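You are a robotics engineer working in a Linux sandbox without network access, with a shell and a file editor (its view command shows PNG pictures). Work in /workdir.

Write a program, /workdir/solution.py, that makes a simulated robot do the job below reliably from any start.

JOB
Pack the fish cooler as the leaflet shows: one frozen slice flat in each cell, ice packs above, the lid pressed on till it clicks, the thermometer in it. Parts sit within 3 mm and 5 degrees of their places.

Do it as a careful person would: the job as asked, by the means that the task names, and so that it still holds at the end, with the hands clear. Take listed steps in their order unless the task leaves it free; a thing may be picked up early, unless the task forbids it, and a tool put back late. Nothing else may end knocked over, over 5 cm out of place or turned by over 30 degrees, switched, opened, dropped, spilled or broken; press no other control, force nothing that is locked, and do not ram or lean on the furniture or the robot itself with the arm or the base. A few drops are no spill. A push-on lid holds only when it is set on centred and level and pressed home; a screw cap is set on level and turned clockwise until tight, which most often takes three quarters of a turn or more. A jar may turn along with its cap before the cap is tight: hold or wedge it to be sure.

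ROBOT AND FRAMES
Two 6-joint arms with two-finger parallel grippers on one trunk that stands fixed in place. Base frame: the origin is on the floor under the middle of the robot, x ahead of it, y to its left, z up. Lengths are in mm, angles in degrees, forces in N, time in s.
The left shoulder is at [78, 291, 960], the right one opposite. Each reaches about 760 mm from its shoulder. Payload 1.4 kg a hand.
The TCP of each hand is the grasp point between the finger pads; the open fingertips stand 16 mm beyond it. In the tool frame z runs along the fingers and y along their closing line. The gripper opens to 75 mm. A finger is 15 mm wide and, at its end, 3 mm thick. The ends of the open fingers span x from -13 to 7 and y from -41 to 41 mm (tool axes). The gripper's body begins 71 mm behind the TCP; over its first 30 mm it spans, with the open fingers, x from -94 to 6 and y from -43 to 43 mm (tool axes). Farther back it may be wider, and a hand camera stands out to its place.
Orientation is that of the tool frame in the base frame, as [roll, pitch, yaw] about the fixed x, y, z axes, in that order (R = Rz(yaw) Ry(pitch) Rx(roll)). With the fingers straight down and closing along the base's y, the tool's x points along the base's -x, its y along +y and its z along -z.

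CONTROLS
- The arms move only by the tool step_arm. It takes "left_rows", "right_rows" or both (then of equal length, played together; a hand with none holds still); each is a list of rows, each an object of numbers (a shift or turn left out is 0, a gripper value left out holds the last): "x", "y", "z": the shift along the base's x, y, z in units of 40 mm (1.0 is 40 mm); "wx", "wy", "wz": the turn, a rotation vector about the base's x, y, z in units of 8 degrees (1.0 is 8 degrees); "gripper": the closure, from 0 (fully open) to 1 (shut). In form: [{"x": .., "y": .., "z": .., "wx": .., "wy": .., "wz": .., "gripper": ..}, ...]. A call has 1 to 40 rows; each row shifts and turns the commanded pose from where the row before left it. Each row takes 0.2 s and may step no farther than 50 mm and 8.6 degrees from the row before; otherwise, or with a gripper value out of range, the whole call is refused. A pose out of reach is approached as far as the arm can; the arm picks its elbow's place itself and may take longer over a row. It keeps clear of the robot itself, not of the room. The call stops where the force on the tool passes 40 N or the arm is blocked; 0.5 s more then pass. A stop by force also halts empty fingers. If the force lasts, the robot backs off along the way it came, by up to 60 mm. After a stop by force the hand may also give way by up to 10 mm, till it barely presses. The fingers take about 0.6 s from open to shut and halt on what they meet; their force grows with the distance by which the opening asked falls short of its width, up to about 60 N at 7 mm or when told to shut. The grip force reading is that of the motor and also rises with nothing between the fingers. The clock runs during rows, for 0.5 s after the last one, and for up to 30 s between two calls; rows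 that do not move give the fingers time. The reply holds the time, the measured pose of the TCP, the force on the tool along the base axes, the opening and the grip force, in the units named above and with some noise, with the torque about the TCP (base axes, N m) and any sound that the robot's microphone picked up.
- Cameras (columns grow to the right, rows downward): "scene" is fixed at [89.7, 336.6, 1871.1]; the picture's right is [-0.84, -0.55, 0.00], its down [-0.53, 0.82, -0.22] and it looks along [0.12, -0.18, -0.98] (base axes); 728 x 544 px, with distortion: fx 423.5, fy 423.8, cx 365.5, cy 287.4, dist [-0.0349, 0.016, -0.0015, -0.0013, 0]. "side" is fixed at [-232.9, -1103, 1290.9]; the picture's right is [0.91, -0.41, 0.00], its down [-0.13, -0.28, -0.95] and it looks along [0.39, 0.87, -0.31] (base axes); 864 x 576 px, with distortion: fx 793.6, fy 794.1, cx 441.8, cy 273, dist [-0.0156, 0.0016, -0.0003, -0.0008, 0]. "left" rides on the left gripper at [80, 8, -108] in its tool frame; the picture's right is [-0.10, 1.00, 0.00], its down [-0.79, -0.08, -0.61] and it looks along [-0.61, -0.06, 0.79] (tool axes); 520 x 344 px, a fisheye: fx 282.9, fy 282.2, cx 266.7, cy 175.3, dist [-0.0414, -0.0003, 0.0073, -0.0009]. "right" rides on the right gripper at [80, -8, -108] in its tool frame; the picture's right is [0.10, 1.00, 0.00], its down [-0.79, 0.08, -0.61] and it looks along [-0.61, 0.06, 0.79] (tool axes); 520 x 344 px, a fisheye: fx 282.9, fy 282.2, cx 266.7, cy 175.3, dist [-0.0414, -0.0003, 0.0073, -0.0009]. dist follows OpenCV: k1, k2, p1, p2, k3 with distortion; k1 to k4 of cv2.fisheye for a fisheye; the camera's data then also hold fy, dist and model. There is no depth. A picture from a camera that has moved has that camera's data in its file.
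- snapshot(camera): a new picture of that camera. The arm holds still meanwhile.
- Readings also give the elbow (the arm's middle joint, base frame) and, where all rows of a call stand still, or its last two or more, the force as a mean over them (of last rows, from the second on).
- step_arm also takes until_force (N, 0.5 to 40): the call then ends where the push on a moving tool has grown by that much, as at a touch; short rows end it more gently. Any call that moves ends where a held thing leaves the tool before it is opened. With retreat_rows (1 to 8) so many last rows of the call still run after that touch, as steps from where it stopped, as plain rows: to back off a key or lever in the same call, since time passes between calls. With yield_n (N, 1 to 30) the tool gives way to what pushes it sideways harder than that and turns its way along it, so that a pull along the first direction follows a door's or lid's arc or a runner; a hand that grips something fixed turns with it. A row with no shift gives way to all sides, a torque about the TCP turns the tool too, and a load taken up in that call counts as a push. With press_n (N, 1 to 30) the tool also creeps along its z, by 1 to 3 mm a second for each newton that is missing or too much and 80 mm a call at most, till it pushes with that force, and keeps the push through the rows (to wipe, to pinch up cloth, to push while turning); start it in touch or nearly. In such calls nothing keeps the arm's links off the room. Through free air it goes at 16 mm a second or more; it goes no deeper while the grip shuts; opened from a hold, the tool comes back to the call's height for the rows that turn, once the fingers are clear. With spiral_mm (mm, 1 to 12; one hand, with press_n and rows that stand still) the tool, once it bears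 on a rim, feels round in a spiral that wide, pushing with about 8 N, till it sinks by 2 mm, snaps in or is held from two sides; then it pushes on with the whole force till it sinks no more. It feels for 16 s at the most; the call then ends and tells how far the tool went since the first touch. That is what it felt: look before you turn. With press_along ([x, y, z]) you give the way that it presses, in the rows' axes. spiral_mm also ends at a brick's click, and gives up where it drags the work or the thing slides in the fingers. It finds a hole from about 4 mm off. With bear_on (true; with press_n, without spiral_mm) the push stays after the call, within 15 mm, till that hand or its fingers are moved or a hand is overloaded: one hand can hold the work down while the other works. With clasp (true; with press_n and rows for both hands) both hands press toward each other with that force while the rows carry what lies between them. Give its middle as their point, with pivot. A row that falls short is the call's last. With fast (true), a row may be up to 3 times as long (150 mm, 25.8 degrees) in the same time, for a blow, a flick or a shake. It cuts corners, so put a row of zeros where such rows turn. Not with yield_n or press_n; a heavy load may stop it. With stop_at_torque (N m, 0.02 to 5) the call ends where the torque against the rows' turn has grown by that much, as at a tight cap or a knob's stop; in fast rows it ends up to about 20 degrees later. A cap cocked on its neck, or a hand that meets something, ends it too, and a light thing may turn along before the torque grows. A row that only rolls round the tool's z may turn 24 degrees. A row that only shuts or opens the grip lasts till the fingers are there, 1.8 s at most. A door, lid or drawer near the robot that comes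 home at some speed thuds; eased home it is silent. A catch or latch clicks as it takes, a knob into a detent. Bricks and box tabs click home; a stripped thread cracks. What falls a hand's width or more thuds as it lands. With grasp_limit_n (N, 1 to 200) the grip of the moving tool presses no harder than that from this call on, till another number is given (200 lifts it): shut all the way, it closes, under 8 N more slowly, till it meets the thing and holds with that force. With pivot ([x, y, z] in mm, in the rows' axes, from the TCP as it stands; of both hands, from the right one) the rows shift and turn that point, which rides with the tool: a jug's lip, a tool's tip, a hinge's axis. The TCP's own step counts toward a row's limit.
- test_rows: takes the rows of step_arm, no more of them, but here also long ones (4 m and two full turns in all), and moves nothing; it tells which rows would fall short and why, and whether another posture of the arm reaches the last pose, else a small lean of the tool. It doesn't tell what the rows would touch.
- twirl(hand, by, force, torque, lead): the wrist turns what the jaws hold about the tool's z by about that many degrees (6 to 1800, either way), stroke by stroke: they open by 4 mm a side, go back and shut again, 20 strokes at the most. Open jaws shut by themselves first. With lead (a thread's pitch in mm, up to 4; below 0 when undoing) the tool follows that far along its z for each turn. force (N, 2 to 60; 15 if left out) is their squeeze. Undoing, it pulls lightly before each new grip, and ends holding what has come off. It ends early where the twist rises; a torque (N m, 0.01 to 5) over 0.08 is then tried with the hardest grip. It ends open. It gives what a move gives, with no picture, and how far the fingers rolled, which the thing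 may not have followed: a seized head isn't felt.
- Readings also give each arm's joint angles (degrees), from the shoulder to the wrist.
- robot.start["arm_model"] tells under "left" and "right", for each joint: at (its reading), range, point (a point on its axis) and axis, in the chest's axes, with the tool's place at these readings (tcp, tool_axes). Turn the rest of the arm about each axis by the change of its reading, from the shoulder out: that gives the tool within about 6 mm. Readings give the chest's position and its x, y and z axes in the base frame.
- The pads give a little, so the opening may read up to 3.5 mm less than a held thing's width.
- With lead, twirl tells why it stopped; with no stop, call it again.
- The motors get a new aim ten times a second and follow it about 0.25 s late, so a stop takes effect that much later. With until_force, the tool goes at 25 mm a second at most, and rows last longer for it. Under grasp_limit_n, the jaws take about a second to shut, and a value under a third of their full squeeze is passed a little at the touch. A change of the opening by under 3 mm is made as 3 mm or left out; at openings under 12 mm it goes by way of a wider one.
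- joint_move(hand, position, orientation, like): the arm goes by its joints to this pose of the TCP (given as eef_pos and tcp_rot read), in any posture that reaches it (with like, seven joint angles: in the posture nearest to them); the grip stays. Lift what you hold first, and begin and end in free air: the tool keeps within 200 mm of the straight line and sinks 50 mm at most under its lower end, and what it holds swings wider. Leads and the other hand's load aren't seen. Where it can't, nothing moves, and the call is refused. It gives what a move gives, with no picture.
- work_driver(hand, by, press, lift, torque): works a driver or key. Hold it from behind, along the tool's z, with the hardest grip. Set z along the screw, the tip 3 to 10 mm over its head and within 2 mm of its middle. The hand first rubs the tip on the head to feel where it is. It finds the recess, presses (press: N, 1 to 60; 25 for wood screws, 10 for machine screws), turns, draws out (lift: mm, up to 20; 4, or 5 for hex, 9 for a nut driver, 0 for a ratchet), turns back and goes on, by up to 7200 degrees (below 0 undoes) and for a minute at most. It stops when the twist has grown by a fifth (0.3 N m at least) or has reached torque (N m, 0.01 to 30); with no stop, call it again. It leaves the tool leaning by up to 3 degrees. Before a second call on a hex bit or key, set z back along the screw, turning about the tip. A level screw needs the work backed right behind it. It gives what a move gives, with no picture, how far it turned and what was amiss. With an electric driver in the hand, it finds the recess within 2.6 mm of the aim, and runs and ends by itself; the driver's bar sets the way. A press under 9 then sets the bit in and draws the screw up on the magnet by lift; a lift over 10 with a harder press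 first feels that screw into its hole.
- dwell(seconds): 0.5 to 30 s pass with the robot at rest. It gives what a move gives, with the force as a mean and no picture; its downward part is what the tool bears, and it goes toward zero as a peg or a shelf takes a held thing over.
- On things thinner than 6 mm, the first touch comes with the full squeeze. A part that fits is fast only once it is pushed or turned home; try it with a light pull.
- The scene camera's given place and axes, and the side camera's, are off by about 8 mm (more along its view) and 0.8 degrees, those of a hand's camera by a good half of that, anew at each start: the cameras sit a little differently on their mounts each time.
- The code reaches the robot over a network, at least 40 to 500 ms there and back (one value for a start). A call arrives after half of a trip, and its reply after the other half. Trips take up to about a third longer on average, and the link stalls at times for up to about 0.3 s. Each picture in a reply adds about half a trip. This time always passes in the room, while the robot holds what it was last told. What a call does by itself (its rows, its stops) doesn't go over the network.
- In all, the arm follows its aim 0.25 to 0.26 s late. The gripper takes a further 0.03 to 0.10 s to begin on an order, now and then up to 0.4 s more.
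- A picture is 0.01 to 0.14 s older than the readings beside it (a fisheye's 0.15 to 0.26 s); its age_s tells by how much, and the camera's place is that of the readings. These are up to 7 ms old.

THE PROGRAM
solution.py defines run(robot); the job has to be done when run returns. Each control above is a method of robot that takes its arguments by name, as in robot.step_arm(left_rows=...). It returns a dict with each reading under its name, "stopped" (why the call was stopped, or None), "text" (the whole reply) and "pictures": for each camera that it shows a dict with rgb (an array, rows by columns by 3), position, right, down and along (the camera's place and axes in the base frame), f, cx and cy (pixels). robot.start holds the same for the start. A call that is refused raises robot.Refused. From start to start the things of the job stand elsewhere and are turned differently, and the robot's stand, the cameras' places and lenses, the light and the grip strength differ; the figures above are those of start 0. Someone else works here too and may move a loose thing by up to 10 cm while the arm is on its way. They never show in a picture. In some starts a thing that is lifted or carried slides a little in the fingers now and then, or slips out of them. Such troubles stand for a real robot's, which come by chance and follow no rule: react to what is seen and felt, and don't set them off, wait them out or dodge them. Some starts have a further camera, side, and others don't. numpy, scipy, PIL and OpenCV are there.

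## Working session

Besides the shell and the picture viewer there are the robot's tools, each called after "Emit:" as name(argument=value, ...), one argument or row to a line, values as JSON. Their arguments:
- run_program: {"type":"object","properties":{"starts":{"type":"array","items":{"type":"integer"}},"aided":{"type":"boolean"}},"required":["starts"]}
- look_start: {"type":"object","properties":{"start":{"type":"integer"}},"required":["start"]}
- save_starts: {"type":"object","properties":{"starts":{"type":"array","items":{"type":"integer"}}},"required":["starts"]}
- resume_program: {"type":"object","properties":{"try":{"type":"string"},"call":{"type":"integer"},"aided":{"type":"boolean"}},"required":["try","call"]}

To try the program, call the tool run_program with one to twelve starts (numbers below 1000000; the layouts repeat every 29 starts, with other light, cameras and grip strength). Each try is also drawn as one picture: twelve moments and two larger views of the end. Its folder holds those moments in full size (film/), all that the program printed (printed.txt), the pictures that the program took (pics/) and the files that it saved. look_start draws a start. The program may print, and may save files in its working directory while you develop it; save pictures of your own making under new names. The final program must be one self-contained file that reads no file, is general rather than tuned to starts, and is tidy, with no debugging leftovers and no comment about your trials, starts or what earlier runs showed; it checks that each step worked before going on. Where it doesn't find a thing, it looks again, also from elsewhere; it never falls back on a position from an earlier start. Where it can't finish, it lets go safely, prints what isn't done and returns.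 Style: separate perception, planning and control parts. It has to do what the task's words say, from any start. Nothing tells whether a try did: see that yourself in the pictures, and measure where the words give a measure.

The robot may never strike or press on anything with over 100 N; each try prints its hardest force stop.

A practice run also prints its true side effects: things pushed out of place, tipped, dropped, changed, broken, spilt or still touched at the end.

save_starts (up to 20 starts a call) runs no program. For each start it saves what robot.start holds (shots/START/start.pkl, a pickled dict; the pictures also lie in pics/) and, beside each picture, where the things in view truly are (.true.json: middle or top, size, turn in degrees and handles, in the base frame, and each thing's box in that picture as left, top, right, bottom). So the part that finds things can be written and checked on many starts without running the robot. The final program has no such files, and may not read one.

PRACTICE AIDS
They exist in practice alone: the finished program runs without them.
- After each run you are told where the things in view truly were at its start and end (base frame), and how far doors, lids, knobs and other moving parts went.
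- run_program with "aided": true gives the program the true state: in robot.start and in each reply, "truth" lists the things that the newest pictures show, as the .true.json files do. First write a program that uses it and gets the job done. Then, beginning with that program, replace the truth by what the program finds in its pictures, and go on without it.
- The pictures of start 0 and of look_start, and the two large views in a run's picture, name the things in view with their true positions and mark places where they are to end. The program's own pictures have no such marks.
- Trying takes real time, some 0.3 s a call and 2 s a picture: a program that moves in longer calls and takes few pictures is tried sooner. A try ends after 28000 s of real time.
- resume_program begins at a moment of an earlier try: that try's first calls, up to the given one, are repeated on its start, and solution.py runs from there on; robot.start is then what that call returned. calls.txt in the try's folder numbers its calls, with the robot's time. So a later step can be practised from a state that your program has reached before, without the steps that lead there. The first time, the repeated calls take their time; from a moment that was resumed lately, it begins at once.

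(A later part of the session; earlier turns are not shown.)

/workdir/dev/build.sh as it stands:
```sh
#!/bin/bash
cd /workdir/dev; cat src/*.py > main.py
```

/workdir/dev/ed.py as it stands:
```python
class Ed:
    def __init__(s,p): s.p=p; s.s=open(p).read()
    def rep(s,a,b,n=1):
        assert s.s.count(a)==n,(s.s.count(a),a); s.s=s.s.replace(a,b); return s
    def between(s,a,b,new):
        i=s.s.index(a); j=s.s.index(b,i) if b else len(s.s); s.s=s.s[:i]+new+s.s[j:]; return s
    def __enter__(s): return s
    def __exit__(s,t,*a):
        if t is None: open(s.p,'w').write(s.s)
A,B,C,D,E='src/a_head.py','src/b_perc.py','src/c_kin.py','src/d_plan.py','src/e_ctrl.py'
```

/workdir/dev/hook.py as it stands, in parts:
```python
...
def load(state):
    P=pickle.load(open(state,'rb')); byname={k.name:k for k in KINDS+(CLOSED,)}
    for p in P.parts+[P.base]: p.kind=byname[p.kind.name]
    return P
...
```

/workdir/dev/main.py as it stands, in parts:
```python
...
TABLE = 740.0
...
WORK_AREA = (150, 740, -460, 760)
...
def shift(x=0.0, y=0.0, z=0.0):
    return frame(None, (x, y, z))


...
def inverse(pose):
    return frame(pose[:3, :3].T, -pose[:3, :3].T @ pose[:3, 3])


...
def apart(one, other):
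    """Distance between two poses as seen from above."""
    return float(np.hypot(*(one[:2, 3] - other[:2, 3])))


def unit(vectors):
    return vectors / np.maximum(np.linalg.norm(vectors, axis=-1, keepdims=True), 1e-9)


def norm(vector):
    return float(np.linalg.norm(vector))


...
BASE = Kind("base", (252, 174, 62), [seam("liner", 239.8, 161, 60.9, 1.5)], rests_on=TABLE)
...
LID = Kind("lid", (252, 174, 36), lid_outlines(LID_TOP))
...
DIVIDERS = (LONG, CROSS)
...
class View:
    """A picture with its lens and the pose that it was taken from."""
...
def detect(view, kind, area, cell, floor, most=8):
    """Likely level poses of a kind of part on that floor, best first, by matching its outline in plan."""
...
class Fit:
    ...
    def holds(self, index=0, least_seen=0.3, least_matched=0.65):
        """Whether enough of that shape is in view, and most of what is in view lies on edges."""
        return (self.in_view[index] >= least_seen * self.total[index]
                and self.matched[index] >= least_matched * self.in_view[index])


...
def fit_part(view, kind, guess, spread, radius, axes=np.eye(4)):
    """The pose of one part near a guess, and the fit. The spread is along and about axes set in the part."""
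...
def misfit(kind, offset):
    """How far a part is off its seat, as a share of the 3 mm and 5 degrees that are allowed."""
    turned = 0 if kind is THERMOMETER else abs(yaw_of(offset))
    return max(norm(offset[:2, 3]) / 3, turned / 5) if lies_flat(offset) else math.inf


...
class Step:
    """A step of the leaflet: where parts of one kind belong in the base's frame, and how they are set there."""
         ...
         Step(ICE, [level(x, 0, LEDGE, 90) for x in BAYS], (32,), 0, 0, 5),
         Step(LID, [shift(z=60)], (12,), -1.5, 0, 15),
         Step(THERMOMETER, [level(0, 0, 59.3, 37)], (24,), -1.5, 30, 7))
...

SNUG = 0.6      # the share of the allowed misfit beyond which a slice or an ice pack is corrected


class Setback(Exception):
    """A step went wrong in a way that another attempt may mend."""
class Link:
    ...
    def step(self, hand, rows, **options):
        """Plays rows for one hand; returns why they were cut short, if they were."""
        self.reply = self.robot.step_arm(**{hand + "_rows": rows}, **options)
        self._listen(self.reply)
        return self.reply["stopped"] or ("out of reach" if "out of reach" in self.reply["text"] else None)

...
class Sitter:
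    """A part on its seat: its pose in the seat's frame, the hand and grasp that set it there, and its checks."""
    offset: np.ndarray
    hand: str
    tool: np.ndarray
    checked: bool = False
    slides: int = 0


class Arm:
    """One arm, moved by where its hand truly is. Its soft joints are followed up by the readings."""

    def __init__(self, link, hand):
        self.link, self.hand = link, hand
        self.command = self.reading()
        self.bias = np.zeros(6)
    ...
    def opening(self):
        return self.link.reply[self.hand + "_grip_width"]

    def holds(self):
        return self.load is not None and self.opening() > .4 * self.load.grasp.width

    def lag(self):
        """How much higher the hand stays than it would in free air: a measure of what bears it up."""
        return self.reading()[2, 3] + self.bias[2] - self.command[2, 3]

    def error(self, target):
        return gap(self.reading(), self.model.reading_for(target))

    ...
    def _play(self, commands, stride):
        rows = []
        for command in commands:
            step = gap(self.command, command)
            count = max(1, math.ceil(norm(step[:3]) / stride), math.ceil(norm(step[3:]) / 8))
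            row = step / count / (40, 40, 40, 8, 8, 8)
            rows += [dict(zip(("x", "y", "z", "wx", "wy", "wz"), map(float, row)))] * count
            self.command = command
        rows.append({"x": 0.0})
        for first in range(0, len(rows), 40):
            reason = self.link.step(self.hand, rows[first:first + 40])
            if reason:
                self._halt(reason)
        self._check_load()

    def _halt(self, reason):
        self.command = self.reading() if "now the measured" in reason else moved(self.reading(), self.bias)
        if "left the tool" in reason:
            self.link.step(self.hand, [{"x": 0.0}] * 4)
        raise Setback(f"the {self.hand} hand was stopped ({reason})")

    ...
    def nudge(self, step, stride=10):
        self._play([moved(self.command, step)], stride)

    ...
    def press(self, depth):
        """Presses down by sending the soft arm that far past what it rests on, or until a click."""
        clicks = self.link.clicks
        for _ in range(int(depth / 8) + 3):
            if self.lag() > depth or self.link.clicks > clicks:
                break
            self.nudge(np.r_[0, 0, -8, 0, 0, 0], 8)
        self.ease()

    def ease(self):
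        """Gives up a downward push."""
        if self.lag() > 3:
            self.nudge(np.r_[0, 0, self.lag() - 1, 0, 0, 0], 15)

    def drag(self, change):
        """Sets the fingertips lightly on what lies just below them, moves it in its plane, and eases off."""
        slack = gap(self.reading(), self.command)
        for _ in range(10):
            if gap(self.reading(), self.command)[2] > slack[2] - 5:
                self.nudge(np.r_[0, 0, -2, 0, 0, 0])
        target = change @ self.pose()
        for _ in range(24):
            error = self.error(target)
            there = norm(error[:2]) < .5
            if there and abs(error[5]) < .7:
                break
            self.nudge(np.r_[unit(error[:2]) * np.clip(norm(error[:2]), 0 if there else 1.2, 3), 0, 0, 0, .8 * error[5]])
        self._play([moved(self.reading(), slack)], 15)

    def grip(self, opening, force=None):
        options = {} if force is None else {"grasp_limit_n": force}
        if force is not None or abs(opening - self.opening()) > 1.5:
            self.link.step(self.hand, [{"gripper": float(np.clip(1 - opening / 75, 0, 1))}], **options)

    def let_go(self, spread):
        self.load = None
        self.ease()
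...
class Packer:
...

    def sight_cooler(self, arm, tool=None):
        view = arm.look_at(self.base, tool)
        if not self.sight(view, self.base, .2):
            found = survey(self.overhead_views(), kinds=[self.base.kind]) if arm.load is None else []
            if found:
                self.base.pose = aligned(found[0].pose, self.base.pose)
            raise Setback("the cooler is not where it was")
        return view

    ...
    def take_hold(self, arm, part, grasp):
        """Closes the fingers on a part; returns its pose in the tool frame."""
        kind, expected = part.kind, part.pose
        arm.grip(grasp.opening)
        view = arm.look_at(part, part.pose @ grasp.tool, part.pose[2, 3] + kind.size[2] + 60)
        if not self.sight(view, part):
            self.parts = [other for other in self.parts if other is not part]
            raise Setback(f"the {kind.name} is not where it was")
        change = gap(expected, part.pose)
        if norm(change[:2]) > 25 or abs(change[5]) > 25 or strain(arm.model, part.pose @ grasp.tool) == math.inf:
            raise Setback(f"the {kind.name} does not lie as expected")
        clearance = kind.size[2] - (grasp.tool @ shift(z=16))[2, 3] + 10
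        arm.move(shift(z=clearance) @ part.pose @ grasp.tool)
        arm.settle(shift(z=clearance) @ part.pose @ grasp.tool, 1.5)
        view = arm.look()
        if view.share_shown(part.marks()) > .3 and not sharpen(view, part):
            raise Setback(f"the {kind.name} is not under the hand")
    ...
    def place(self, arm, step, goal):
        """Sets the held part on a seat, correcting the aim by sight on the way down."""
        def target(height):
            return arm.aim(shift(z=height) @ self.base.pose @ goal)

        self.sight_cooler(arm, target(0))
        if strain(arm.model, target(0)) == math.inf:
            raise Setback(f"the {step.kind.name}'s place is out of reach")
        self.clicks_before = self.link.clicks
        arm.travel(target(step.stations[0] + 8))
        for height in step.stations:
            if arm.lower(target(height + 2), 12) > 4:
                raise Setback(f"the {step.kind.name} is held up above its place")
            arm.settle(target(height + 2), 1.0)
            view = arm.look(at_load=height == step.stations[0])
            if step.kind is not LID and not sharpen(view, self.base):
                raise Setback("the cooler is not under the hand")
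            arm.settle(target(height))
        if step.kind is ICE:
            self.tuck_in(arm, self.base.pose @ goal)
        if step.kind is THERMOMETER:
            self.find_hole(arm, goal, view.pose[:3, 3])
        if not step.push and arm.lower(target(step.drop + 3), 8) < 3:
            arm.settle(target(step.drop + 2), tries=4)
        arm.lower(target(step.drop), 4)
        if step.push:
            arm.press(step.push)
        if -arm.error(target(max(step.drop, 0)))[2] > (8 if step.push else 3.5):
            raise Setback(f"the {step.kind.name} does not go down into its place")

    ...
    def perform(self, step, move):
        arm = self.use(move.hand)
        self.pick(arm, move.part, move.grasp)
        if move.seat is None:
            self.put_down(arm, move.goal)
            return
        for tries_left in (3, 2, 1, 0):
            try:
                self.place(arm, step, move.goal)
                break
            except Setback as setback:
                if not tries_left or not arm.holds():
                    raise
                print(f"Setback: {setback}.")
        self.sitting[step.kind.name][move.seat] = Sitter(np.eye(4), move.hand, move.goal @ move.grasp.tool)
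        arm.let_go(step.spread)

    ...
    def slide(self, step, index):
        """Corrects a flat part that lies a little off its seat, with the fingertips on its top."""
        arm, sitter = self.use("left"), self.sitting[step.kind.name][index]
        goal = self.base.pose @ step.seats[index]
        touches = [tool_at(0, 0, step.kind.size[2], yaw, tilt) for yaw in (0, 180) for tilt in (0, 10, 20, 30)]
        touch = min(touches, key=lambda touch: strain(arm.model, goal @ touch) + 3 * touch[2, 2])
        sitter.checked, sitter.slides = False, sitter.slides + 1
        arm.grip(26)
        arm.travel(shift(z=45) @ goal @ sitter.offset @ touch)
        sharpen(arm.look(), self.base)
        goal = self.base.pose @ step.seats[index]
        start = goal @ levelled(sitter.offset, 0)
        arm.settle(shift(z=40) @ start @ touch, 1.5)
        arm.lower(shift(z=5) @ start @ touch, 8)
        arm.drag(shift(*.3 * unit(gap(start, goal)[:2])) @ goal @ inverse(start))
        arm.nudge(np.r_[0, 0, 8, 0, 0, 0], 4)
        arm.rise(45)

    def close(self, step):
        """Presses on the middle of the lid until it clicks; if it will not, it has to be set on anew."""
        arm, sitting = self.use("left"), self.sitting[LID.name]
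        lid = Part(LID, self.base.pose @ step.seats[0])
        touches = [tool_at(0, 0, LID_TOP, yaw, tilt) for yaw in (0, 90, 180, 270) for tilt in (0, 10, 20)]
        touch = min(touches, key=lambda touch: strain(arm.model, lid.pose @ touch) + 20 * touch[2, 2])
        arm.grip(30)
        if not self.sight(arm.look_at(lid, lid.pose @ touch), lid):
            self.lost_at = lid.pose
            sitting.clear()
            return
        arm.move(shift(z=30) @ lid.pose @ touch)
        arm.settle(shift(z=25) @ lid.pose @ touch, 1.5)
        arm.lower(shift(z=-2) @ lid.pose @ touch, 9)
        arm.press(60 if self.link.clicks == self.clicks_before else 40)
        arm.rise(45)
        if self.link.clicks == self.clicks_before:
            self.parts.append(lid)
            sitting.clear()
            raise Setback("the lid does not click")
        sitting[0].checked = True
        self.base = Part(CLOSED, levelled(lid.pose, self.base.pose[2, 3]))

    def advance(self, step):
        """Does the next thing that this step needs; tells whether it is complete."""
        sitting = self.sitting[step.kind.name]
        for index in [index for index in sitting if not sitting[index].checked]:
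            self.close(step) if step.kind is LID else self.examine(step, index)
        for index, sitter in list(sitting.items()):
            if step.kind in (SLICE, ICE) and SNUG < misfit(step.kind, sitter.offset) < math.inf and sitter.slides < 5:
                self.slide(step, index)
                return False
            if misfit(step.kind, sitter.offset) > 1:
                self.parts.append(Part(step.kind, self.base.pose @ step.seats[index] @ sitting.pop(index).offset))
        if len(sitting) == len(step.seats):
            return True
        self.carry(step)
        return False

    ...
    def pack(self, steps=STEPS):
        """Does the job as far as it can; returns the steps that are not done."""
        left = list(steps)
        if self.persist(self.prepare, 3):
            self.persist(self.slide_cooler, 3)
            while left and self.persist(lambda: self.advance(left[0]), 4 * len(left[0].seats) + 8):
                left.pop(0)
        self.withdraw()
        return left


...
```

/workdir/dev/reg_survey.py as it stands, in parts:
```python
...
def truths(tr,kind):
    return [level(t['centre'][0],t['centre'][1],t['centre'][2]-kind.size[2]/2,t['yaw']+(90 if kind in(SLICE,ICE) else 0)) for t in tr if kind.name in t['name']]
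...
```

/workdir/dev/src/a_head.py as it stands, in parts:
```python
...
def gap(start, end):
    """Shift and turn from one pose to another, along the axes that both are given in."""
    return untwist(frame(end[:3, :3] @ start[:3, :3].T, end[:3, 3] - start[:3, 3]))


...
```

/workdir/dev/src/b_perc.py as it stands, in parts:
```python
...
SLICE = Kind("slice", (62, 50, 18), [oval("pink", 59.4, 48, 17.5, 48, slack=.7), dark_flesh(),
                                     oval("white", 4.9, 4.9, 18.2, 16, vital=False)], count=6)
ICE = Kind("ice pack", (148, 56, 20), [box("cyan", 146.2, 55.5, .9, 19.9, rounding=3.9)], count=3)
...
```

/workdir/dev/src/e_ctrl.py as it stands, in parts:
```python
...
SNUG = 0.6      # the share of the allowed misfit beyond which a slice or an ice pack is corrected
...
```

```bash
cd /workdir/dev; cat > /tmp/e1.py <<'EOF'
from ed import *
with Ed(E) as e:
    e.rep('''SNUG = 0.6      # the share of the allowed misfit beyond which a slice or an ice pack is corrected
''','''SNUG = 0.6      # the share of the allowed misfit beyond which a slice or an ice pack is corrected
STILL = {"x": 0.0}
''')
    e.rep('''    """A part on its seat: its pose in the seat's frame, the hand and grasp that set it there, and its checks."""
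    offset: np.ndarray
    hand: str
    tool: np.ndarray
    checked: bool = False
    slides: int = 0
''','''    """A part on its seat: its pose in the seat's frame, the hand and grasp that set it there, and its checks.

    The lead is how far past the seat it is slid, to make up for what earlier slides fell short by.
    """
    offset: np.ndarray
    hand: str
    tool: np.ndarray
    checked: bool = False
    slides: int = 0
    lead: tuple = (0.0, 0.0)

    def wants_sliding(self, kind):
        return kind in (SLICE, ICE) and self.slides < 8 and SNUG + .03 * self.slides < misfit(kind, self.offset) < math.inf
''')
    e.rep('rows.append({"x": 0.0})','rows.append(STILL)')
    e.rep('[{"x": 0.0}] * 4','[STILL] * 4')
    e.rep('''            self.nudge(np.r_[unit(error[:2]) * np.clip(norm(error[:2]), 0 if there else 1.2, 3), 0, 0, 0, .8 * error[5]])
''','''            stride = np.clip(norm(error[:2]), 0 if there else 1.2, 3)
            self.nudge(np.r_[stride * unit(error[:2]), 0, 0, 0, .8 * error[5]])
''')
    e.rep('''            self.link.step(self.hand, [{"gripper": float(np.clip(1 - opening / 75, 0, 1))}], **options)
''','''            self.link.step(self.hand, [{"gripper": float(np.clip(1 - opening / 75, 0, 1))}], **options)
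        if force is not None or self.opening() < min(opening, 75) - 1.5:
            self.link.step(self.hand, [STILL] * 3)
''')
    e.rep('''        sitter.checked, sitter.slides = False, sitter.slides + 1
''','''        if sitter.slides:
            sitter.lead = np.clip(sitter.lead - .6 * sitter.offset[:2, 3] * (step.kind is SLICE, 1), -3, 3)
        sitter.checked, sitter.slides = False, sitter.slides + 1
''')
    e.rep('''        arm.drag(shift(*.3 * unit(gap(start, goal)[:2])) @ goal @ inverse(start))
''','''        arm.drag(shift(*.3 * unit(gap(start, goal)[:2])) @ goal @ shift(*sitter.lead) @ inverse(start))
''')
    e.rep('''            if step.kind in (SLICE, ICE) and SNUG < misfit(step.kind, sitter.offset) < math.inf and sitter.slides < 5:
''','''            if sitter.wants_sliding(step.kind):
''')
    e.rep("4 * len(left[0].seats) + 8","6 * len(left[0].seats) + 8")
EOF
python3 /tmp/e1.py; grep -n -B12 -A14 "SETBACK the thermometer does not go down" ../runs/019_start3/log.txt | cut -c1-170; grep -n -B30 -A24 "SETBACK the lid does not click" ../runs/019_start18/log.txt | cut -c1-170
```

```text
659-[917/1328s] PIC 118 left place
660-[917/1328s]    load m21/21/32 s0.3 [-0.1  0.1 -0.4 -0.1 -0.2  0. ]
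661-[917/1328s]    refit closed cooler m60/60/88 s0.8 (537.3 189.4 739.5 y83.7 l0.1) d[ 1.4  0.7  0.7 -0.1 -0.   0.1]
662-[920/1332s]    settle 3 [-0.2 -0.3  0.9 -0.  -0.1 -0.1] lag -2.3 
663-[925/1338s]    settle 5 [ 0.6 -0.   0.4 -0.1 -0.1 -0.1] lag -2.0 
664-[930/1344s]    lower 5 [ 0.1 -0.2  0.5 -0.  -0.2 -0.1] lag 2.4 [-5.1, 0.9, -0.1]
665-[934/1348s]    lower 4 [-0.4  0.8 -3.   0.3  0.4  0. ] lag 14.2 [2.6, -0.7, 5.4]
666-[935/1349s]       p (537.6 189.3 832.5 y-95.3 l179.3) lag 21.4 [-1.1, 0.2, 6.5]
667-[936/1350s]       p (537.8 189.4 832.1 y-95.3 l179.4) lag 29.0 [1.8, -0.8, 11.0]
668-[937/1352s]       p (537.6 189.5 831.7 y-95.3 l179.2) lag 36.6 [-0.5, 1.4, 13.1]
669-[938/1353s]       p (537.7 189.7 840.2 y-95.3 l179.4) lag 9.5 [-5.5, 2.1, 0.5]
670-[938/1353s]    PRESS 30 clicks 1 (537.6 189.6 833.3 y-95.3 l179.1) -> (537.7 189.7 840.2 y-95.3 l179.4)
671:[938/1353s] SETBACK the thermometer does not go down into its place
672-[940/1356s] PIC 119 left place
673-[940/1356s]    load m21/21/32 s0.3 [-0.   0.1  0.  -0.2 -0.3 -1. ]
674-[940/1356s]    refit closed cooler m88/88/88 s0.6 (538.2 187.8 739.2 y83.5 l0.1) d[-1.5 -1.1 -0.3 -0.   0.1 -0.2]
675-[942/1359s]    lower 1 [ 1.5  0.4  4.6 -0.2 -0.3  0. ] lag -0.7 [-6.5, 1.4, -0.3]
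676-[945/1363s]    settle 3 [ 0.7 -0.2  1.1 -0.1 -0.2 -0.1] lag -5.0 
677-[946/1363s] PIC 120 left place
678-[946/1363s]    load m21/21/32 s0.2 [-0.1  0.1 -0.2 -0.1 -0.1  0. ]
679-[946/1363s]    refit closed cooler m62/62/88 s1.0 (537.6 189.4 740.2 y83.7 l0.1) d[ 1.5  0.9  1.  -0.1 -0.1  0.2]
680-[947/1364s]    settle 1 [-0.5  0.1 -0.   0.1 -0.2  0.2] lag -4.9 
681-[950/1368s]    settle 3 [ 0.4 -0.1  0.1 -0.  -0.1 -0.1] lag -4.1 
682-[956/1374s]    lower 6 [ 0.3 -0.1  2.6 -0.1 -0.3 -0. ] lag 1.6 [-1.9, 0.7, -0.5]
683-[961/1380s]    lower 5 [-0.6  0.3 -1.9  0.2  0.3  0.1] lag 13.6 [0.9, 0.7, 5.7]
684-[962/1381s]       p (538.0 189.7 832.3 y-94.3 l178.7) lag 20.9 [2.7, -0.3, 8.2]
685-[963/1382s]       p (537.6 188.7 832.2 y-94.4 l178.7) lag 28.8 [1.1, -0.3, 10.7]
700-[1016/1326s]    settle 7 [ 0.   0.  -0.  -0.1  0.2 -0. ] lag -2.7 
701-[1021/1331s]    lower 5 [-1.4  0.1  1.9 -0.   0.2  0. ] lag 3.7 [3.6, 1.4, 0.2]
702-[1024/1334s]    settle 3 [-0.6  0.5 -0.4  0.1 -0.2  0.1] lag 0.7 
703-[1025/1335s]    grip 0 -> 56.6 41.6
704-[1028/1342s] PIC 129 left place
705-[1028/1342s]    load m72/80/88 s1.3 [ 0.4  1.1  0.6 -0.3 -0.2  0.4]
706-[1028/1342s]    refit base m62/66/182 s1.0 (544.7 233.5 737.9 y90.1 l0.4) d[ 1.5  1.7 -1.1  0.1 -0.1 -0.3]
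707-[1031/1347s]    lower 2 [ 0.6 -0.2  0.1 -0.2  0.1  0.1] lag 2.0 [-0.1, 0.1, -0.8]
708-[1031/1347s]    settle 0 [ 0.6 -0.2  0.1 -0.2  0.1  0.1] lag 2.0 
709-[1032/1347s] PIC 130 left place
710-[1032/1347s]    load m76/80/88 s0.5 [ 0.2  0.   0.  -0.   0.   0. ]
711-[1033/1348s]    settle 1 [ 0.1 -0.1 -0.2  0.   0.3 -0.2] lag 1.9 
712-[1040/1355s]    lower 7 [-0.2  0.3 -0.5  0.   0.1  0. ] lag 10.5 [-2.6, 0.9, 4.0]
713-[1041/1356s]    settle 1 [-0.4  0.1 -1.4  0.   0.1  0. ] lag 11.6 
714-[1047/1362s]    lower 6 [-4.5 -0.3 -1.4 -0.2  0.3 -0.2] lag 24.0 [-5.6, 0.8, 5.3]
715-[1049/1364s]    grip 72 -> 71.6 0.1
716-[1050/1366s] STATE 1050 lid
717-[1051/1368s]    grip 30 -> 31.6 0.1
718-[1053/1370s] PIC 131 left close
719-[1053/1370s]    refit lid m82/88/88 s1.7 (541.9 233.3 799.4 y89.8 l0.6) d[ 0.2  3.   1.4  0.4  0.2 -0.3]
720-[1056/1373s]    settle 2 [ 0.9  0.9  1.4 -0.1 -0.   0. ] lag 3.3 
721-[1063/1380s]    lower 7 [-1.2 -0.  -1.9  0.1  0.6 -0. ] lag 16.9 [-2.6, 0.9, 3.2]
722-[1064/1381s]       p (542.4 233.4 831.4 y179.9 l170.0) lag 24.4 [3.1, -0.5, 7.9]
723-[1065/1382s]       p (542.5 233.6 830.7 y179.9 l170.0) lag 31.7 [4.4, 0.0, 11.6]
724-[1066/1383s]       p (542.3 232.9 829.9 y179.8 l169.7) lag 38.9 [0.2, 0.4, 14.1]
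725-[1067/1384s]       p (542.5 233.3 829.5 y179.8 l169.5) lag 46.6 [2.4, -0.5, 15.3]
726-[1068/1385s]       p (542.5 233.7 829.4 y179.9 l169.4) lag 54.5 [2.0, 0.4, 18.6]
727-[1069/1386s]       p (542.5 233.3 828.9 y179.9 l169.2) lag 62.0 [0.1, 0.3, 20.0]
728-[1070/1388s]       p (539.9 233.8 834.8 y179.8 l171.0) lag 6.7 [1.8, -1.0, 0.8]
729-[1070/1388s]    PRESS 60 clicks 0 (542.1 233.2 831.9 y179.8 l170.0) -> (539.9 233.8 834.8 y179.8 l171.0)
730:[1071/1390s] SETBACK the lid does not click
731-[1071/1390s] STATE 1071 lid
732-[1071/1390s] MOVE lid left tilt 15 cost 0.6 (541.9 233.3 799.4 y89.8 l0.6) -> (0.0 0.0 60.0 y0.0 l0.0) seat 0
733-[1072/1391s]    grip 72 -> 71.6 0.0
734-[1074/1392s] PIC 132 left take_hold
735-[1074/1392s]    refit lid m88/88/88 s1.8 (541.7 232.8 799.7 y89.7 l1.2) d[-0.5  0.1  0.4  0.6  0.1 -0.1]
736-[1075/1393s]    settle 0 [-1.2 -0.7 -2.7 -0.2  0.5  0. ] lag 2.0 
737-[1076/1393s] PIC 133 left take_hold
738-[1076/1393s]    refit lid m88/88/88 s0.9 (542.5 232.6 800.2 y89.7 l1.5) d[-0.1 -0.7  0.4  0.2  0.  -0.1]
739-[1079/1396s]    settle 3 [-0.6 -0.2  0.6 -0.1 -0.   0. ] lag 2.3 
740-[1083/1401s]    lower 4 [ 0.4 -0.1 -0.4 -0.1 -0.  -0. ] lag 4.2 [-0.4, -0.3, 0.8]
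741-[1083/1401s]    settle 0 [ 0.4 -0.1 -0.4 -0.1 -0.  -0. ] lag 4.2 
742-[1084/1402s]    grip 0 -> 56.6 41.6
743-[1087/1407s] PIC 134 left place
744-[1087/1407s]    load m80/80/88 s0.7 [-0.2  0.5 -0.6  0.2  0.1 -0.1]
745-[1087/1407s]    refit base m80/80/182 s1.2 (548.3 232.1 738.9 y90.1 l0.4) d[-1.4 -3.6  1.   0.1  0.1  0. ]
746-[1089/1410s]    lower 1 [ 1.9 -0.8  3.   0.  -0.3 -0. ] lag -1.9 [1.6, -0.9, -1.8]
747-[1093/1414s]    settle 4 [ 0.6 -0.6  1.4  0.1 -0.1 -0. ] lag -3.2 
748-[1094/1414s] PIC 135 left place
749-[1094/1414s]    load m80/80/88 s0.2 [-0.1 -0.  -0.  -0.  -0.  -0. ]
750-[1096/1417s]    settle 2 [-0.2  0.2 -0.7 -0.   0.1  0.1] lag -0.6 
751-[1098/1419s]    lower 2 [ 0.5  0.4  1.1 -0.  -0.2  0.1] lag 0.6 [-1.1, 0.7, -0.9]
752-[1098/1419s]    settle 0 [ 0.5  0.4  0.  -0.  -0.2  0.1] lag 0.6 
753-[1106/1427s]    lower 8 [-0.1 -0.3 -0.5  0.2  0.1  0. ] lag 12.8 [-1.8, 1.0, 4.3]
754-[1108/1429s]    grip 72 -> 71.6 0.2Traceback (most recent call last):
  File "/tmp/e1.py", line 1, in <module>
    from ed import *
ModuleNotFoundError: No module named 'ed'
```

```bash
cd /workdir/dev; export PYTHONPATH=/workdir/dev; python3 /tmp/e1.py; cat > /tmp/e2.py <<'EOF'
from ed import *
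with Ed(E) as e:
    e.rep('''            self.nudge(np.r_[0, 0, -8, 0, 0, 0], 8)
        self.ease()

    def ease(self):
        """Gives up a downward push."""
        if self.lag() > 3:
            self.nudge(np.r_[0, 0, self.lag() - 1, 0, 0, 0], 15)
''','''            self.nudge(np.r_[0, 0, -8, 0, 0, 0], 8)

    def ease(self):
        """Gives up a downward push, in shrinking steps so that the hand does not spring up."""
        for _ in range(4):
            if self.lag() > 7:
                self.nudge(np.r_[0, 0, .65 * (self.lag() - 2), 0, 0, 0], 6)
''')
    e.rep('''> (8 if step.push else 3.5):''','''> (5.5 if step.push else 3.5):''')
    e.rep('''        arm.press(60 if self.link.clicks == self.clicks_before else 40)
''','''        arm.press(60 if self.link.clicks == self.clicks_before else 40)
        arm.ease()
''')
    e.rep('''            arm.grip(grasp.opening)
            raise Setback(f"the fingers closed to {closed} mm on the {kind.name}")
''','''            arm.grip(grasp.opening)
            self.forget(part)
            raise Setback(f"the fingers closed to {closed} mm on the {kind.name}")
''')
    e.rep('''            self.parts = [other for other in self.parts if other is not part]
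            raise Setback(f"the {kind.name} is not where it was")
''','''            self.forget(part)
            raise Setback(f"the {kind.name} is not where it was")
''')
    e.rep('''    def sight_cooler(self''','''    def forget(self, part):
        """Drops what is known of a part, so that it is looked for anew, first around its last place."""
        self.parts = [other for other in self.parts if other is not part]
        self.lost_at = part.pose

    def sight_cooler(self''')
    e.rep('''        for tries_left in (3, 2, 1, 0):
''','''        for tries_left in range(0 if step.kind in DIVIDERS else 3, -1, -1):
''')
with Ed(D) as e:
    e.rep("Step(LID, [shift(z=60)], (12,), -1.5, 0, 15)","Step(LID, [shift(z=60)], (12,), 1, 0, 15)")
EOF
python3 /tmp/e2.py; ./build.sh; cp /tmp/sol_dev.py /workdir/solution.py; cat /workdir/solution.py; python3 -c "import main"; grep -E "SETBACK" ../runs/019_start{13,2,9,6,21}/log.txt | cut -c1-170
```

```text
import sys; sys.path.insert(0,'/workdir/dev')
import hook
from main import *
def run(robot):
    hook.ST['max_sb']=7
    hook.go(robot,lambda P:print('LEFT',[s.kind.name for s in P.pack()]))
../runs/019_start13/log.txt:[76/200s] SETBACK there is no long divider within reach
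../runs/019_start13/log.txt:[107/272s] SETBACK there is no long divider within reach
../runs/019_start13/log.txt:[138/346s] SETBACK there is no long divider within reach
../runs/019_start13/log.txt:[169/418s] SETBACK there is no long divider within reach
../runs/019_start13/log.txt:[200/491s] SETBACK there is no long divider within reach
../runs/019_start13/log.txt:[231/564s] SETBACK there is no long divider within reach
../runs/019_start13/log.txt:[262/636s] SETBACK there is no long divider within reach
../runs/019_start13/log.txt:[293/709s] SETBACK there is no long divider within reach
../runs/019_start2/log.txt:[76/173s] SETBACK there is no long divider within reach
../runs/019_start2/log.txt:[107/235s] SETBACK there is no long divider within reach
../runs/019_start2/log.txt:[138/298s] SETBACK there is no long divider within reach
../runs/019_start2/log.txt:[169/360s] SETBACK there is no long divider within reach
../runs/019_start2/log.txt:[200/423s] SETBACK there is no long divider within reach
../runs/019_start2/log.txt:[231/485s] SETBACK there is no long divider within reach
../runs/019_start2/log.txt:[262/547s] SETBACK there is no long divider within reach
../runs/019_start2/log.txt:[293/610s] SETBACK there is no long divider within reach
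../runs/019_start9/log.txt:[68/178s] SETBACK the fingers closed to 0.0 mm on the long divider
../runs/019_start9/log.txt:[81/194s] SETBACK the fingers closed to 0.0 mm on the long divider
../runs/019_start9/log.txt:[93/210s] SETBACK the fingers closed to 0.0 mm on the long divider
../runs/019_start9/log.txt:[106/227s] SETBACK the fingers closed to 0.0 mm on the long divider
../runs/019_start9/log.txt:[121/246s] SETBACK the fingers closed to 0.0 mm on the long divider
../runs/019_start9/log.txt:[133/262s] SETBACK the fingers closed to 0.0 mm on the long divider
../runs/019_start9/log.txt:[145/277s] SETBACK the fingers closed to 0.0 mm on the long divider
../runs/019_start9/log.txt:[157/293s] SETBACK the fingers closed to 0.0 mm on the long divider
../runs/019_start6/log.txt:[75/199s] SETBACK the long divider does not lie as expected
../runs/019_start6/log.txt:[77/201s] SETBACK the long divider does not lie as expected
../runs/019_start6/log.txt:[79/204s] SETBACK the long divider does not lie as expected
../runs/019_start6/log.txt:[81/206s] SETBACK the long divider does not lie as expected
../runs/019_start6/log.txt:[83/208s] SETBACK the long divider does not lie as expected
../runs/019_start6/log.txt:[85/210s] SETBACK the long divider does not lie as expected
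../runs/019_start6/log.txt:[96/224s] SETBACK the fingers closed to 0.0 mm on the long divider
../runs/019_start6/log.txt:[99/228s] SETBACK the long divider does not lie as expected
../runs/019_start21/log.txt:[112/220s] SETBACK the long divider does not go down into its place
../runs/019_start21/log.txt:[141/256s] SETBACK the long divider does not go down into its place
../runs/019_start21/log.txt:[170/292s] SETBACK the long divider does not go down into its place
../runs/019_start21/log.txt:[195/322s] SETBACK the long divider does not go down into its place
../runs/019_start21/log.txt:[208/341s] SETBACK the long divider does not lie as expected
../runs/019_start21/log.txt:[344/526s] SETBACK the cross divider's place is out of reach
../runs/019_start21/log.txt:[346/529s] SETBACK the cross divider's place is out of reach
../runs/019_start21/log.txt:[348/532s] SETBACK the cross divider's place is out of reachTraceback (most recent call last):
  File "<string>", line 1, in <module>
    import main
  File "/workdir/dev/main.py", line 16, in <module>
    import cv2
ModuleNotFoundError: No module named 'cv2'
```

```bash
cd /workdir/dev; export OMP_NUM_THREADS=1 OPENBLAS_NUM_THREADS=1; python3 -c "import main"; timeout 550 python3 reg_survey.py starts 2>&1 | tail -45
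```

```text
0 None ['miss ice ']
1 None ['miss ice ', 'miss slic']
2 None ['miss slic', 'miss slic']
3 None ['miss ice ']
4 None ['miss ice ', 'miss slic']
5 None []
6 None []
7 None ['miss ice ', 'miss ice ', 'miss slic']
8 None []
9 None ['miss lid', 'miss long', 'miss cros', 'miss ice ', 'miss ther']
10 None ['miss ice ', 'miss ice ']
11 None []
12 None []
13 None ['miss slic', 'miss slic']
14 None ['miss slic', 'miss slic']
15 None ['miss ice ', 'miss ice ']
16 None ['miss ice ', 'miss slic']
17 None []
18 None []
19 None ['miss slic', 'miss slic']
20 None ['miss lid', 'miss long', 'miss slic']
21 None []
22 None ['miss cros', 'miss cros']
23 None ['miss lid', 'miss ice ', 'miss ice ', 'miss ice ']
24 None []
25 None ['miss ice ']
26 None []
27 None []
28 None ['miss lid', 'miss cros', 'miss cros', 'miss ice ', 'miss ice ', 'miss slic']
29 None ['miss base', 'FALSE lid [464. 490.] d24', 'miss lid', 'FALSE long [335. 488.] d23', 'miss long', 'FALSE cros [253. 534.] d22', 'FALSE cros [294. 534.] d24', 'miss cros', 'miss cros', 'FALSE ice  [ 497. -204.] d22', 'FALSE ice  [484. -19.] d23', 'FALSE ice  [ 491. -111.] d23', 'miss ice ', 'miss ice ', 'miss ice ', 'FALSE slic [ 366. -213.] d20', 'FALSE slic [267. -34.] d19', 'FALSE slic [351. -28.] d21', 'FALSE slic [ 358. -120.] d20', 'FALSE slic [ 274. -127.] d19', 'FALSE slic [ 275. -241.] d19', 'miss slic', 'miss slic', 'miss slic', 'miss slic', 'miss slic', 'miss slic', 'FALSE ther [274. 397.] d21', 'miss ther']
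30 None ['miss long', 'FALSE cros [250. 675.] d36', 'miss cros', 'miss ice ', 'miss ther']
31 None ['miss ice ', 'miss slic']
32 None ['miss slic', 'miss slic']
33 None ['miss base', 'FALSE ice  [ 453. -152.] d20', 'FALSE ice  [452. -59.] d18', 'FALSE ice  [ 453. -245.] d22', 'miss ice ', 'miss ice ', 'miss ice ', 'FALSE slic [ 321. -246.] d21', 'FALSE slic [ 236. -153.] d19', 'FALSE slic [ 320. -153.] d19', 'FALSE slic [ 236. -247.] d22', 'FALSE slic [320. -59.] d17', 'FALSE slic [235. -59.] d16', 'miss slic', 'miss slic', 'miss slic', 'miss slic', 'miss slic', 'miss slic']
34 None []
35 None []
36 None ['miss ice ', 'miss slic']
37 None ['miss slic']
38 None ['FALSE lid [438. 581.] d196', 'miss lid', 'FALSE long [311. 588.] d196', 'miss long', 'FALSE cros [274. 635.] d197', 'FALSE cros [234. 636.] d159', 'miss cros', 'miss cros', 'FALSE ice  [464.  45.] d184', 'FALSE ice  [460. -46.] d183', 'FALSE ice  [ 457. -136.] d184', 'miss ice ', 'miss ice ', 'miss ice ', 'FALSE slic [248. -37.] d105', 'FALSE slic [ 236. -141.] d105', 'FALSE slic [251.  54.] d107', 'FALSE slic [330. -40.] d182', 'FALSE slic [334.  51.] d185', 'FALSE slic [ 328. -132.] d184', 'miss slic', 'miss slic', 'miss slic', 'miss slic', 'miss slic', 'miss slic', 'FALSE ther [246. 501.] d194', 'miss ther']
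39 None ['miss base', 'FALSE lid [455. 459.] d18', 'miss lid', 'FALSE cros [249. 510.] d16', 'FALSE cros [289. 505.] d19', 'miss cros', 'miss cros', 'FALSE ice  [466. -34.] d17', 'miss ice ', 'miss ice ', 'miss ice ', 'FALSE slic [335. -35.] d16', 'FALSE slic [253. -36.] d16', 'FALSE slic [ 253. -127.] d15', 'FALSE slic [ 255. -220.] d16', 'FALSE slic [ 338. -219.] d16', 'FALSE slic [ 332. -127.] d16', 'miss slic', 'miss slic', 'miss slic', 'miss slic', 'miss slic', 'miss slic', 'miss ther']
```

```bash
cd /workdir/dev; cat reg_survey.py; for s in 9 38 0 29; do python3 - <<EOF
import json,glob
f=glob.glob('/workdir/shots/$s/pics/*scene.true.json')[0]
t=json.load(open(f))
t=t if isinstance(t,list) else t.get('things',t)
print($s,[(x['name'][-8:],x['centre'][:2]) for x in t][:8])
c=json.load(open(f.replace('.true','')))
print({k:c[k] for k in ('position','along','f')})
EOF
done
```

```text
"""survey regression: python3 reg_survey.py [runs|starts]"""
import sys,pickle,glob,json,os
from multiprocessing import Pool
from main import *
def truths(tr,kind):
    return [level(t['centre'][0],t['centre'][1],t['centre'][2]-kind.size[2]/2,t['yaw']+(90 if kind in(SLICE,ICE) else 0)) for t in tr if kind.name in t['name']]
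def job(a):
    s,run=a
    st=pickle.load(open(f'../shots/{s}/start.pkl','rb')); tr=json.load(open(f'../shots/{s}/pics/000_scene.true.json'))['things']
    views=[View(st['pictures']['scene'])]
    if run:
        for i in (0,1): views.append(View(pickle.load(open(f'{run}/raw/{i:03d}.pkl','rb'))['pic']))
    parts=survey(views); out=[]
    b=[p for p in parts if p.kind is BASE]; off=b[0].pose[:2,3]-truths(tr,BASE)[0][:2,3] if b else np.zeros(2)
    for kind in KINDS:
        T=truths(tr,kind); P=[p for p in parts if p.kind is kind]
        for p in P:
            d=[norm(p.pose[:2,3]-off-t[:2,3]) for t in T]
            if not d or min(d)>14: out.append('FALSE %s %s d%.0f'%(kind.name[:4],p.pose[:2,3].round(),min(d,default=-1)))
        for t in T:
            if not any(norm(p.pose[:2,3]-off-t[:2,3])<=14 for p in P): out.append('miss '+kind.name[:4])
    return f"{s} {run and run[8:]} {out}"
if __name__=='__main__':
    if sys.argv[1]=='runs':
        seen={}
        for r in sorted(glob.glob('../runs/0*_start*')):
            if os.path.exists(r+'/raw/001.pkl') and 'overhead' in ''.join(open(r+'/log.txt').readlines()[:2]) and os.path.exists('../shots/'+r.split('start')[1]): seen[int(r.split('start')[1])]=r
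        jobs=sorted(seen.items())
    else: jobs=[(s,None) for s in range(40)]
    with Pool(2) as p:
        for o in p.imap(job,jobs): print(o,flush=True)
9 [('ler base', [435.0, 272.0]), (' divider', [314.0, 584.0]), (' divider', [276.0, 631.0]), (' divider', [236.0, 632.0]), ('sh slice', [262.0, 46.0]), ('sh slice', [260.0, -46.0]), ('sh slice', [249.0, -150.0]), ('sh slice', [345.0, 44.0])]
{'position': [4.5, 395.1, 1860.8], 'along': [0.1458, -0.1449, -0.9786], 'f': 502.5}
38 [('ler base', [435.0, 272.0]), (' divider', [314.0, 584.0]), (' divider', [275.0, 631.0]), (' divider', [236.0, 632.0]), ('sh slice', [262.0, 46.0]), ('sh slice', [260.0, -46.0]), ('sh slice', [249.0, -150.0]), ('sh slice', [345.0, 44.0])]
{'position': [33.6, 499.3, 1848.7], 'along': [0.1281, -0.2223, -0.9665], 'f': 468.3}
0 [('ler base', [415.0, 180.0]), (' divider', [314.0, 478.0]), (' divider', [273.0, 523.0]), (' divider', [233.0, 523.0]), ('sh slice', [249.0, -39.0]), ('sh slice', [256.0, -130.0]), ('sh slice', [256.0, -243.0]), ('sh slice', [331.0, -32.0])]
{'position': [89.7, 336.6, 1871.1], 'along': [0.12, -0.1845, -0.9755], 'f': 423.5}
29 [('ler base', [415.0, 180.0]), (' divider', [314.0, 478.0]), (' divider', [273.0, 523.0]), (' divider', [233.0, 523.0]), ('sh slice', [249.0, -39.0]), ('sh slice', [256.0, -130.0]), ('sh slice', [256.0, -243.0]), ('sh slice', [331.0, -32.0])]
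{'position': [-137.2, 253.2, 2195.6], 'along': [0.2605, -0.093, -0.961], 'f': 727.9}
```

```bash
cd /workdir/dev; export OMP_NUM_THREADS=1 OPENBLAS_NUM_THREADS=1; cat > z1.py <<'EOF'
import sys,pickle,json
from multiprocessing import Pool
from main import *
from reg_survey import truths
def job(s):
    st=pickle.load(open(f'../shots/{s}/start.pkl','rb')); tr=json.load(open(f'../shots/{s}/pics/000_scene.true.json'))['things']
    view=View(st['pictures']['scene']); T=truths(tr,BASE); out=[]
    for score,pose in detect(view,BASE,WORK_AREA,3,TABLE,4):
        pose,r=fit_part(view,BASE,pose,(3,3,3,.2,.2,2),3)
        if score>.6 and r.holds(least_matched=.4):
            out.append('%s sc%.2f m%.2f d%.0f'%(pose[:2,3].round(),score,r.matched[0]/r.total[0],apart(pose,T[0]) if T else -1))
    return f"{s} {np.round(st['pictures']['scene']['position'])} f{st['pictures']['scene']['f']:.0f} {out}"
if __name__=='__main__':
    with Pool(2) as p:
        for o in p.imap(job,range(40)): print(o,flush=True)
EOF
python3 z1.py
```

```text
0 [  90.  337. 1871.] f424 ['[415. 168.] sc0.61 m0.60 d12']
1 [ 119.  397. 1872.] f462 ['[406. 283.] sc0.62 m0.63 d7']
2 [ 521.   41. 2231.] f728 ['[466. 116.] sc0.87 m1.00 d22']
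3 [  66.  480. 2176.] f637 ['[535. 186.] sc0.80 m0.80 d15']
4 [ 337.  274. 1904.] f519 ['[441. 171.] sc0.71 m0.71 d2']
5 [ 683.  -45. 2208.] f702 ['[584. 151.] sc0.87 m1.00 d24']
6 [ 437.  173. 1903.] f513 ['[591. 133.] sc0.99 m1.00 d13']
7 [ 104.  104. 1874.] f644 ['[493. 135.] sc0.97 m1.00 d30']
8 [ 651.  216. 1836.] f650 ['[472. 203.] sc0.90 m1.00 d16']
9 [   4.  395. 1861.] f502 ['[449. 281.] sc0.98 m1.00 d17']
10 [ -26.  487. 2167.] f721 ['[423. 161.] sc0.67 m0.65 d21']
11 [ 127.  -94. 1892.] f550 ['[475. 219.] sc0.97 m1.00 d9']
12 [ 135. -208. 1868.] f561 ['[441. 225.] sc0.98 m1.00 d16']
13 [ 480.  -54. 1895.] f539 ['[473.  70.] sc0.89 m1.00 d5']
14 [ 744.   34. 2181.] f728 ['[468. 114.] sc0.96 m1.00 d12']
15 [ -12.    2. 1844.] f520 ['[404. 134.] sc0.94 m1.00 d4']
16 [   8.  537. 2179.] f669 ['[462. 336.] sc0.75 m0.79 d14']
17 [ 161. -186. 1862.] f488 ['[515. 312.] sc0.98 m1.00 d31']
18 [ 246.  102. 1926.] f519 ['[560. 225.] sc0.80 m0.65 d6']
19 [ 709.  372. 2181.] f728 ['[442. 280.] sc0.76 m0.82 d23']
20 [  63.  463. 1853.] f478 ['[435. 189.] sc0.99 m1.00 d23']
21 [ -59.  400. 2208.] f728 ['[584. 315.] sc0.74 m0.69 d16']
22 [ 169.   27. 1916.] f578 ['[525. 189.] sc0.96 m1.00 d17']
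23 [  51.  106. 1883.] f670 ['[408. 131.] sc0.94 m1.00 d2']
24 [ 229.  373. 1858.] f431 ['[536. 198.] sc0.60 m0.59 d18']
25 [  -4.  -33. 1844.] f506 ['[429. 132.] sc0.94 m1.00 d8']
26 [ 194. -286. 1841.] f558 ['[567.  78.] sc0.98 m1.00 d11']
27 [ 163. -223. 1860.] f571 ['[478. 254.] sc0.98 m1.00 d36']
28 [ 188.   76. 1912.] f410 ['[374. 140.] sc0.89 m1.00 d6']
29 [-137.  253. 2196.] f728 []
30 [ -35.  652. 2149.] f718 ['[400. 304.] sc0.83 m0.85 d16']
31 [ 126.  306. 1858.] f472 ['[484. 131.] sc0.64 m0.59 d12']
32 [ 578.  156. 1886.] f645 ['[532. 163.] sc0.90 m1.00 d14']
33 [  67.  254. 1894.] f461 []
34 [  42.   19. 1845.] f519 ['[599. 144.] sc0.98 m1.00 d14']
35 [ 415.  285. 1886.] f506 ['[585. 134.] sc0.99 m1.00 d10', '[516. 636.] sc0.61 m0.32 d515']
36 [ 164.  315. 1866.] f466 ['[470. 132.] sc0.62 m0.59 d10']
37 [ 571.   18. 2202.] f612 ['[475. 223.] sc0.77 m0.82 d4']
38 [  34.  499. 1849.] f468 ['[245. 332.] sc0.73 m0.57 d199', '[425. 274.] sc0.67 m0.54 d10']
39 [ -58.  168. 2194.] f728 []
```

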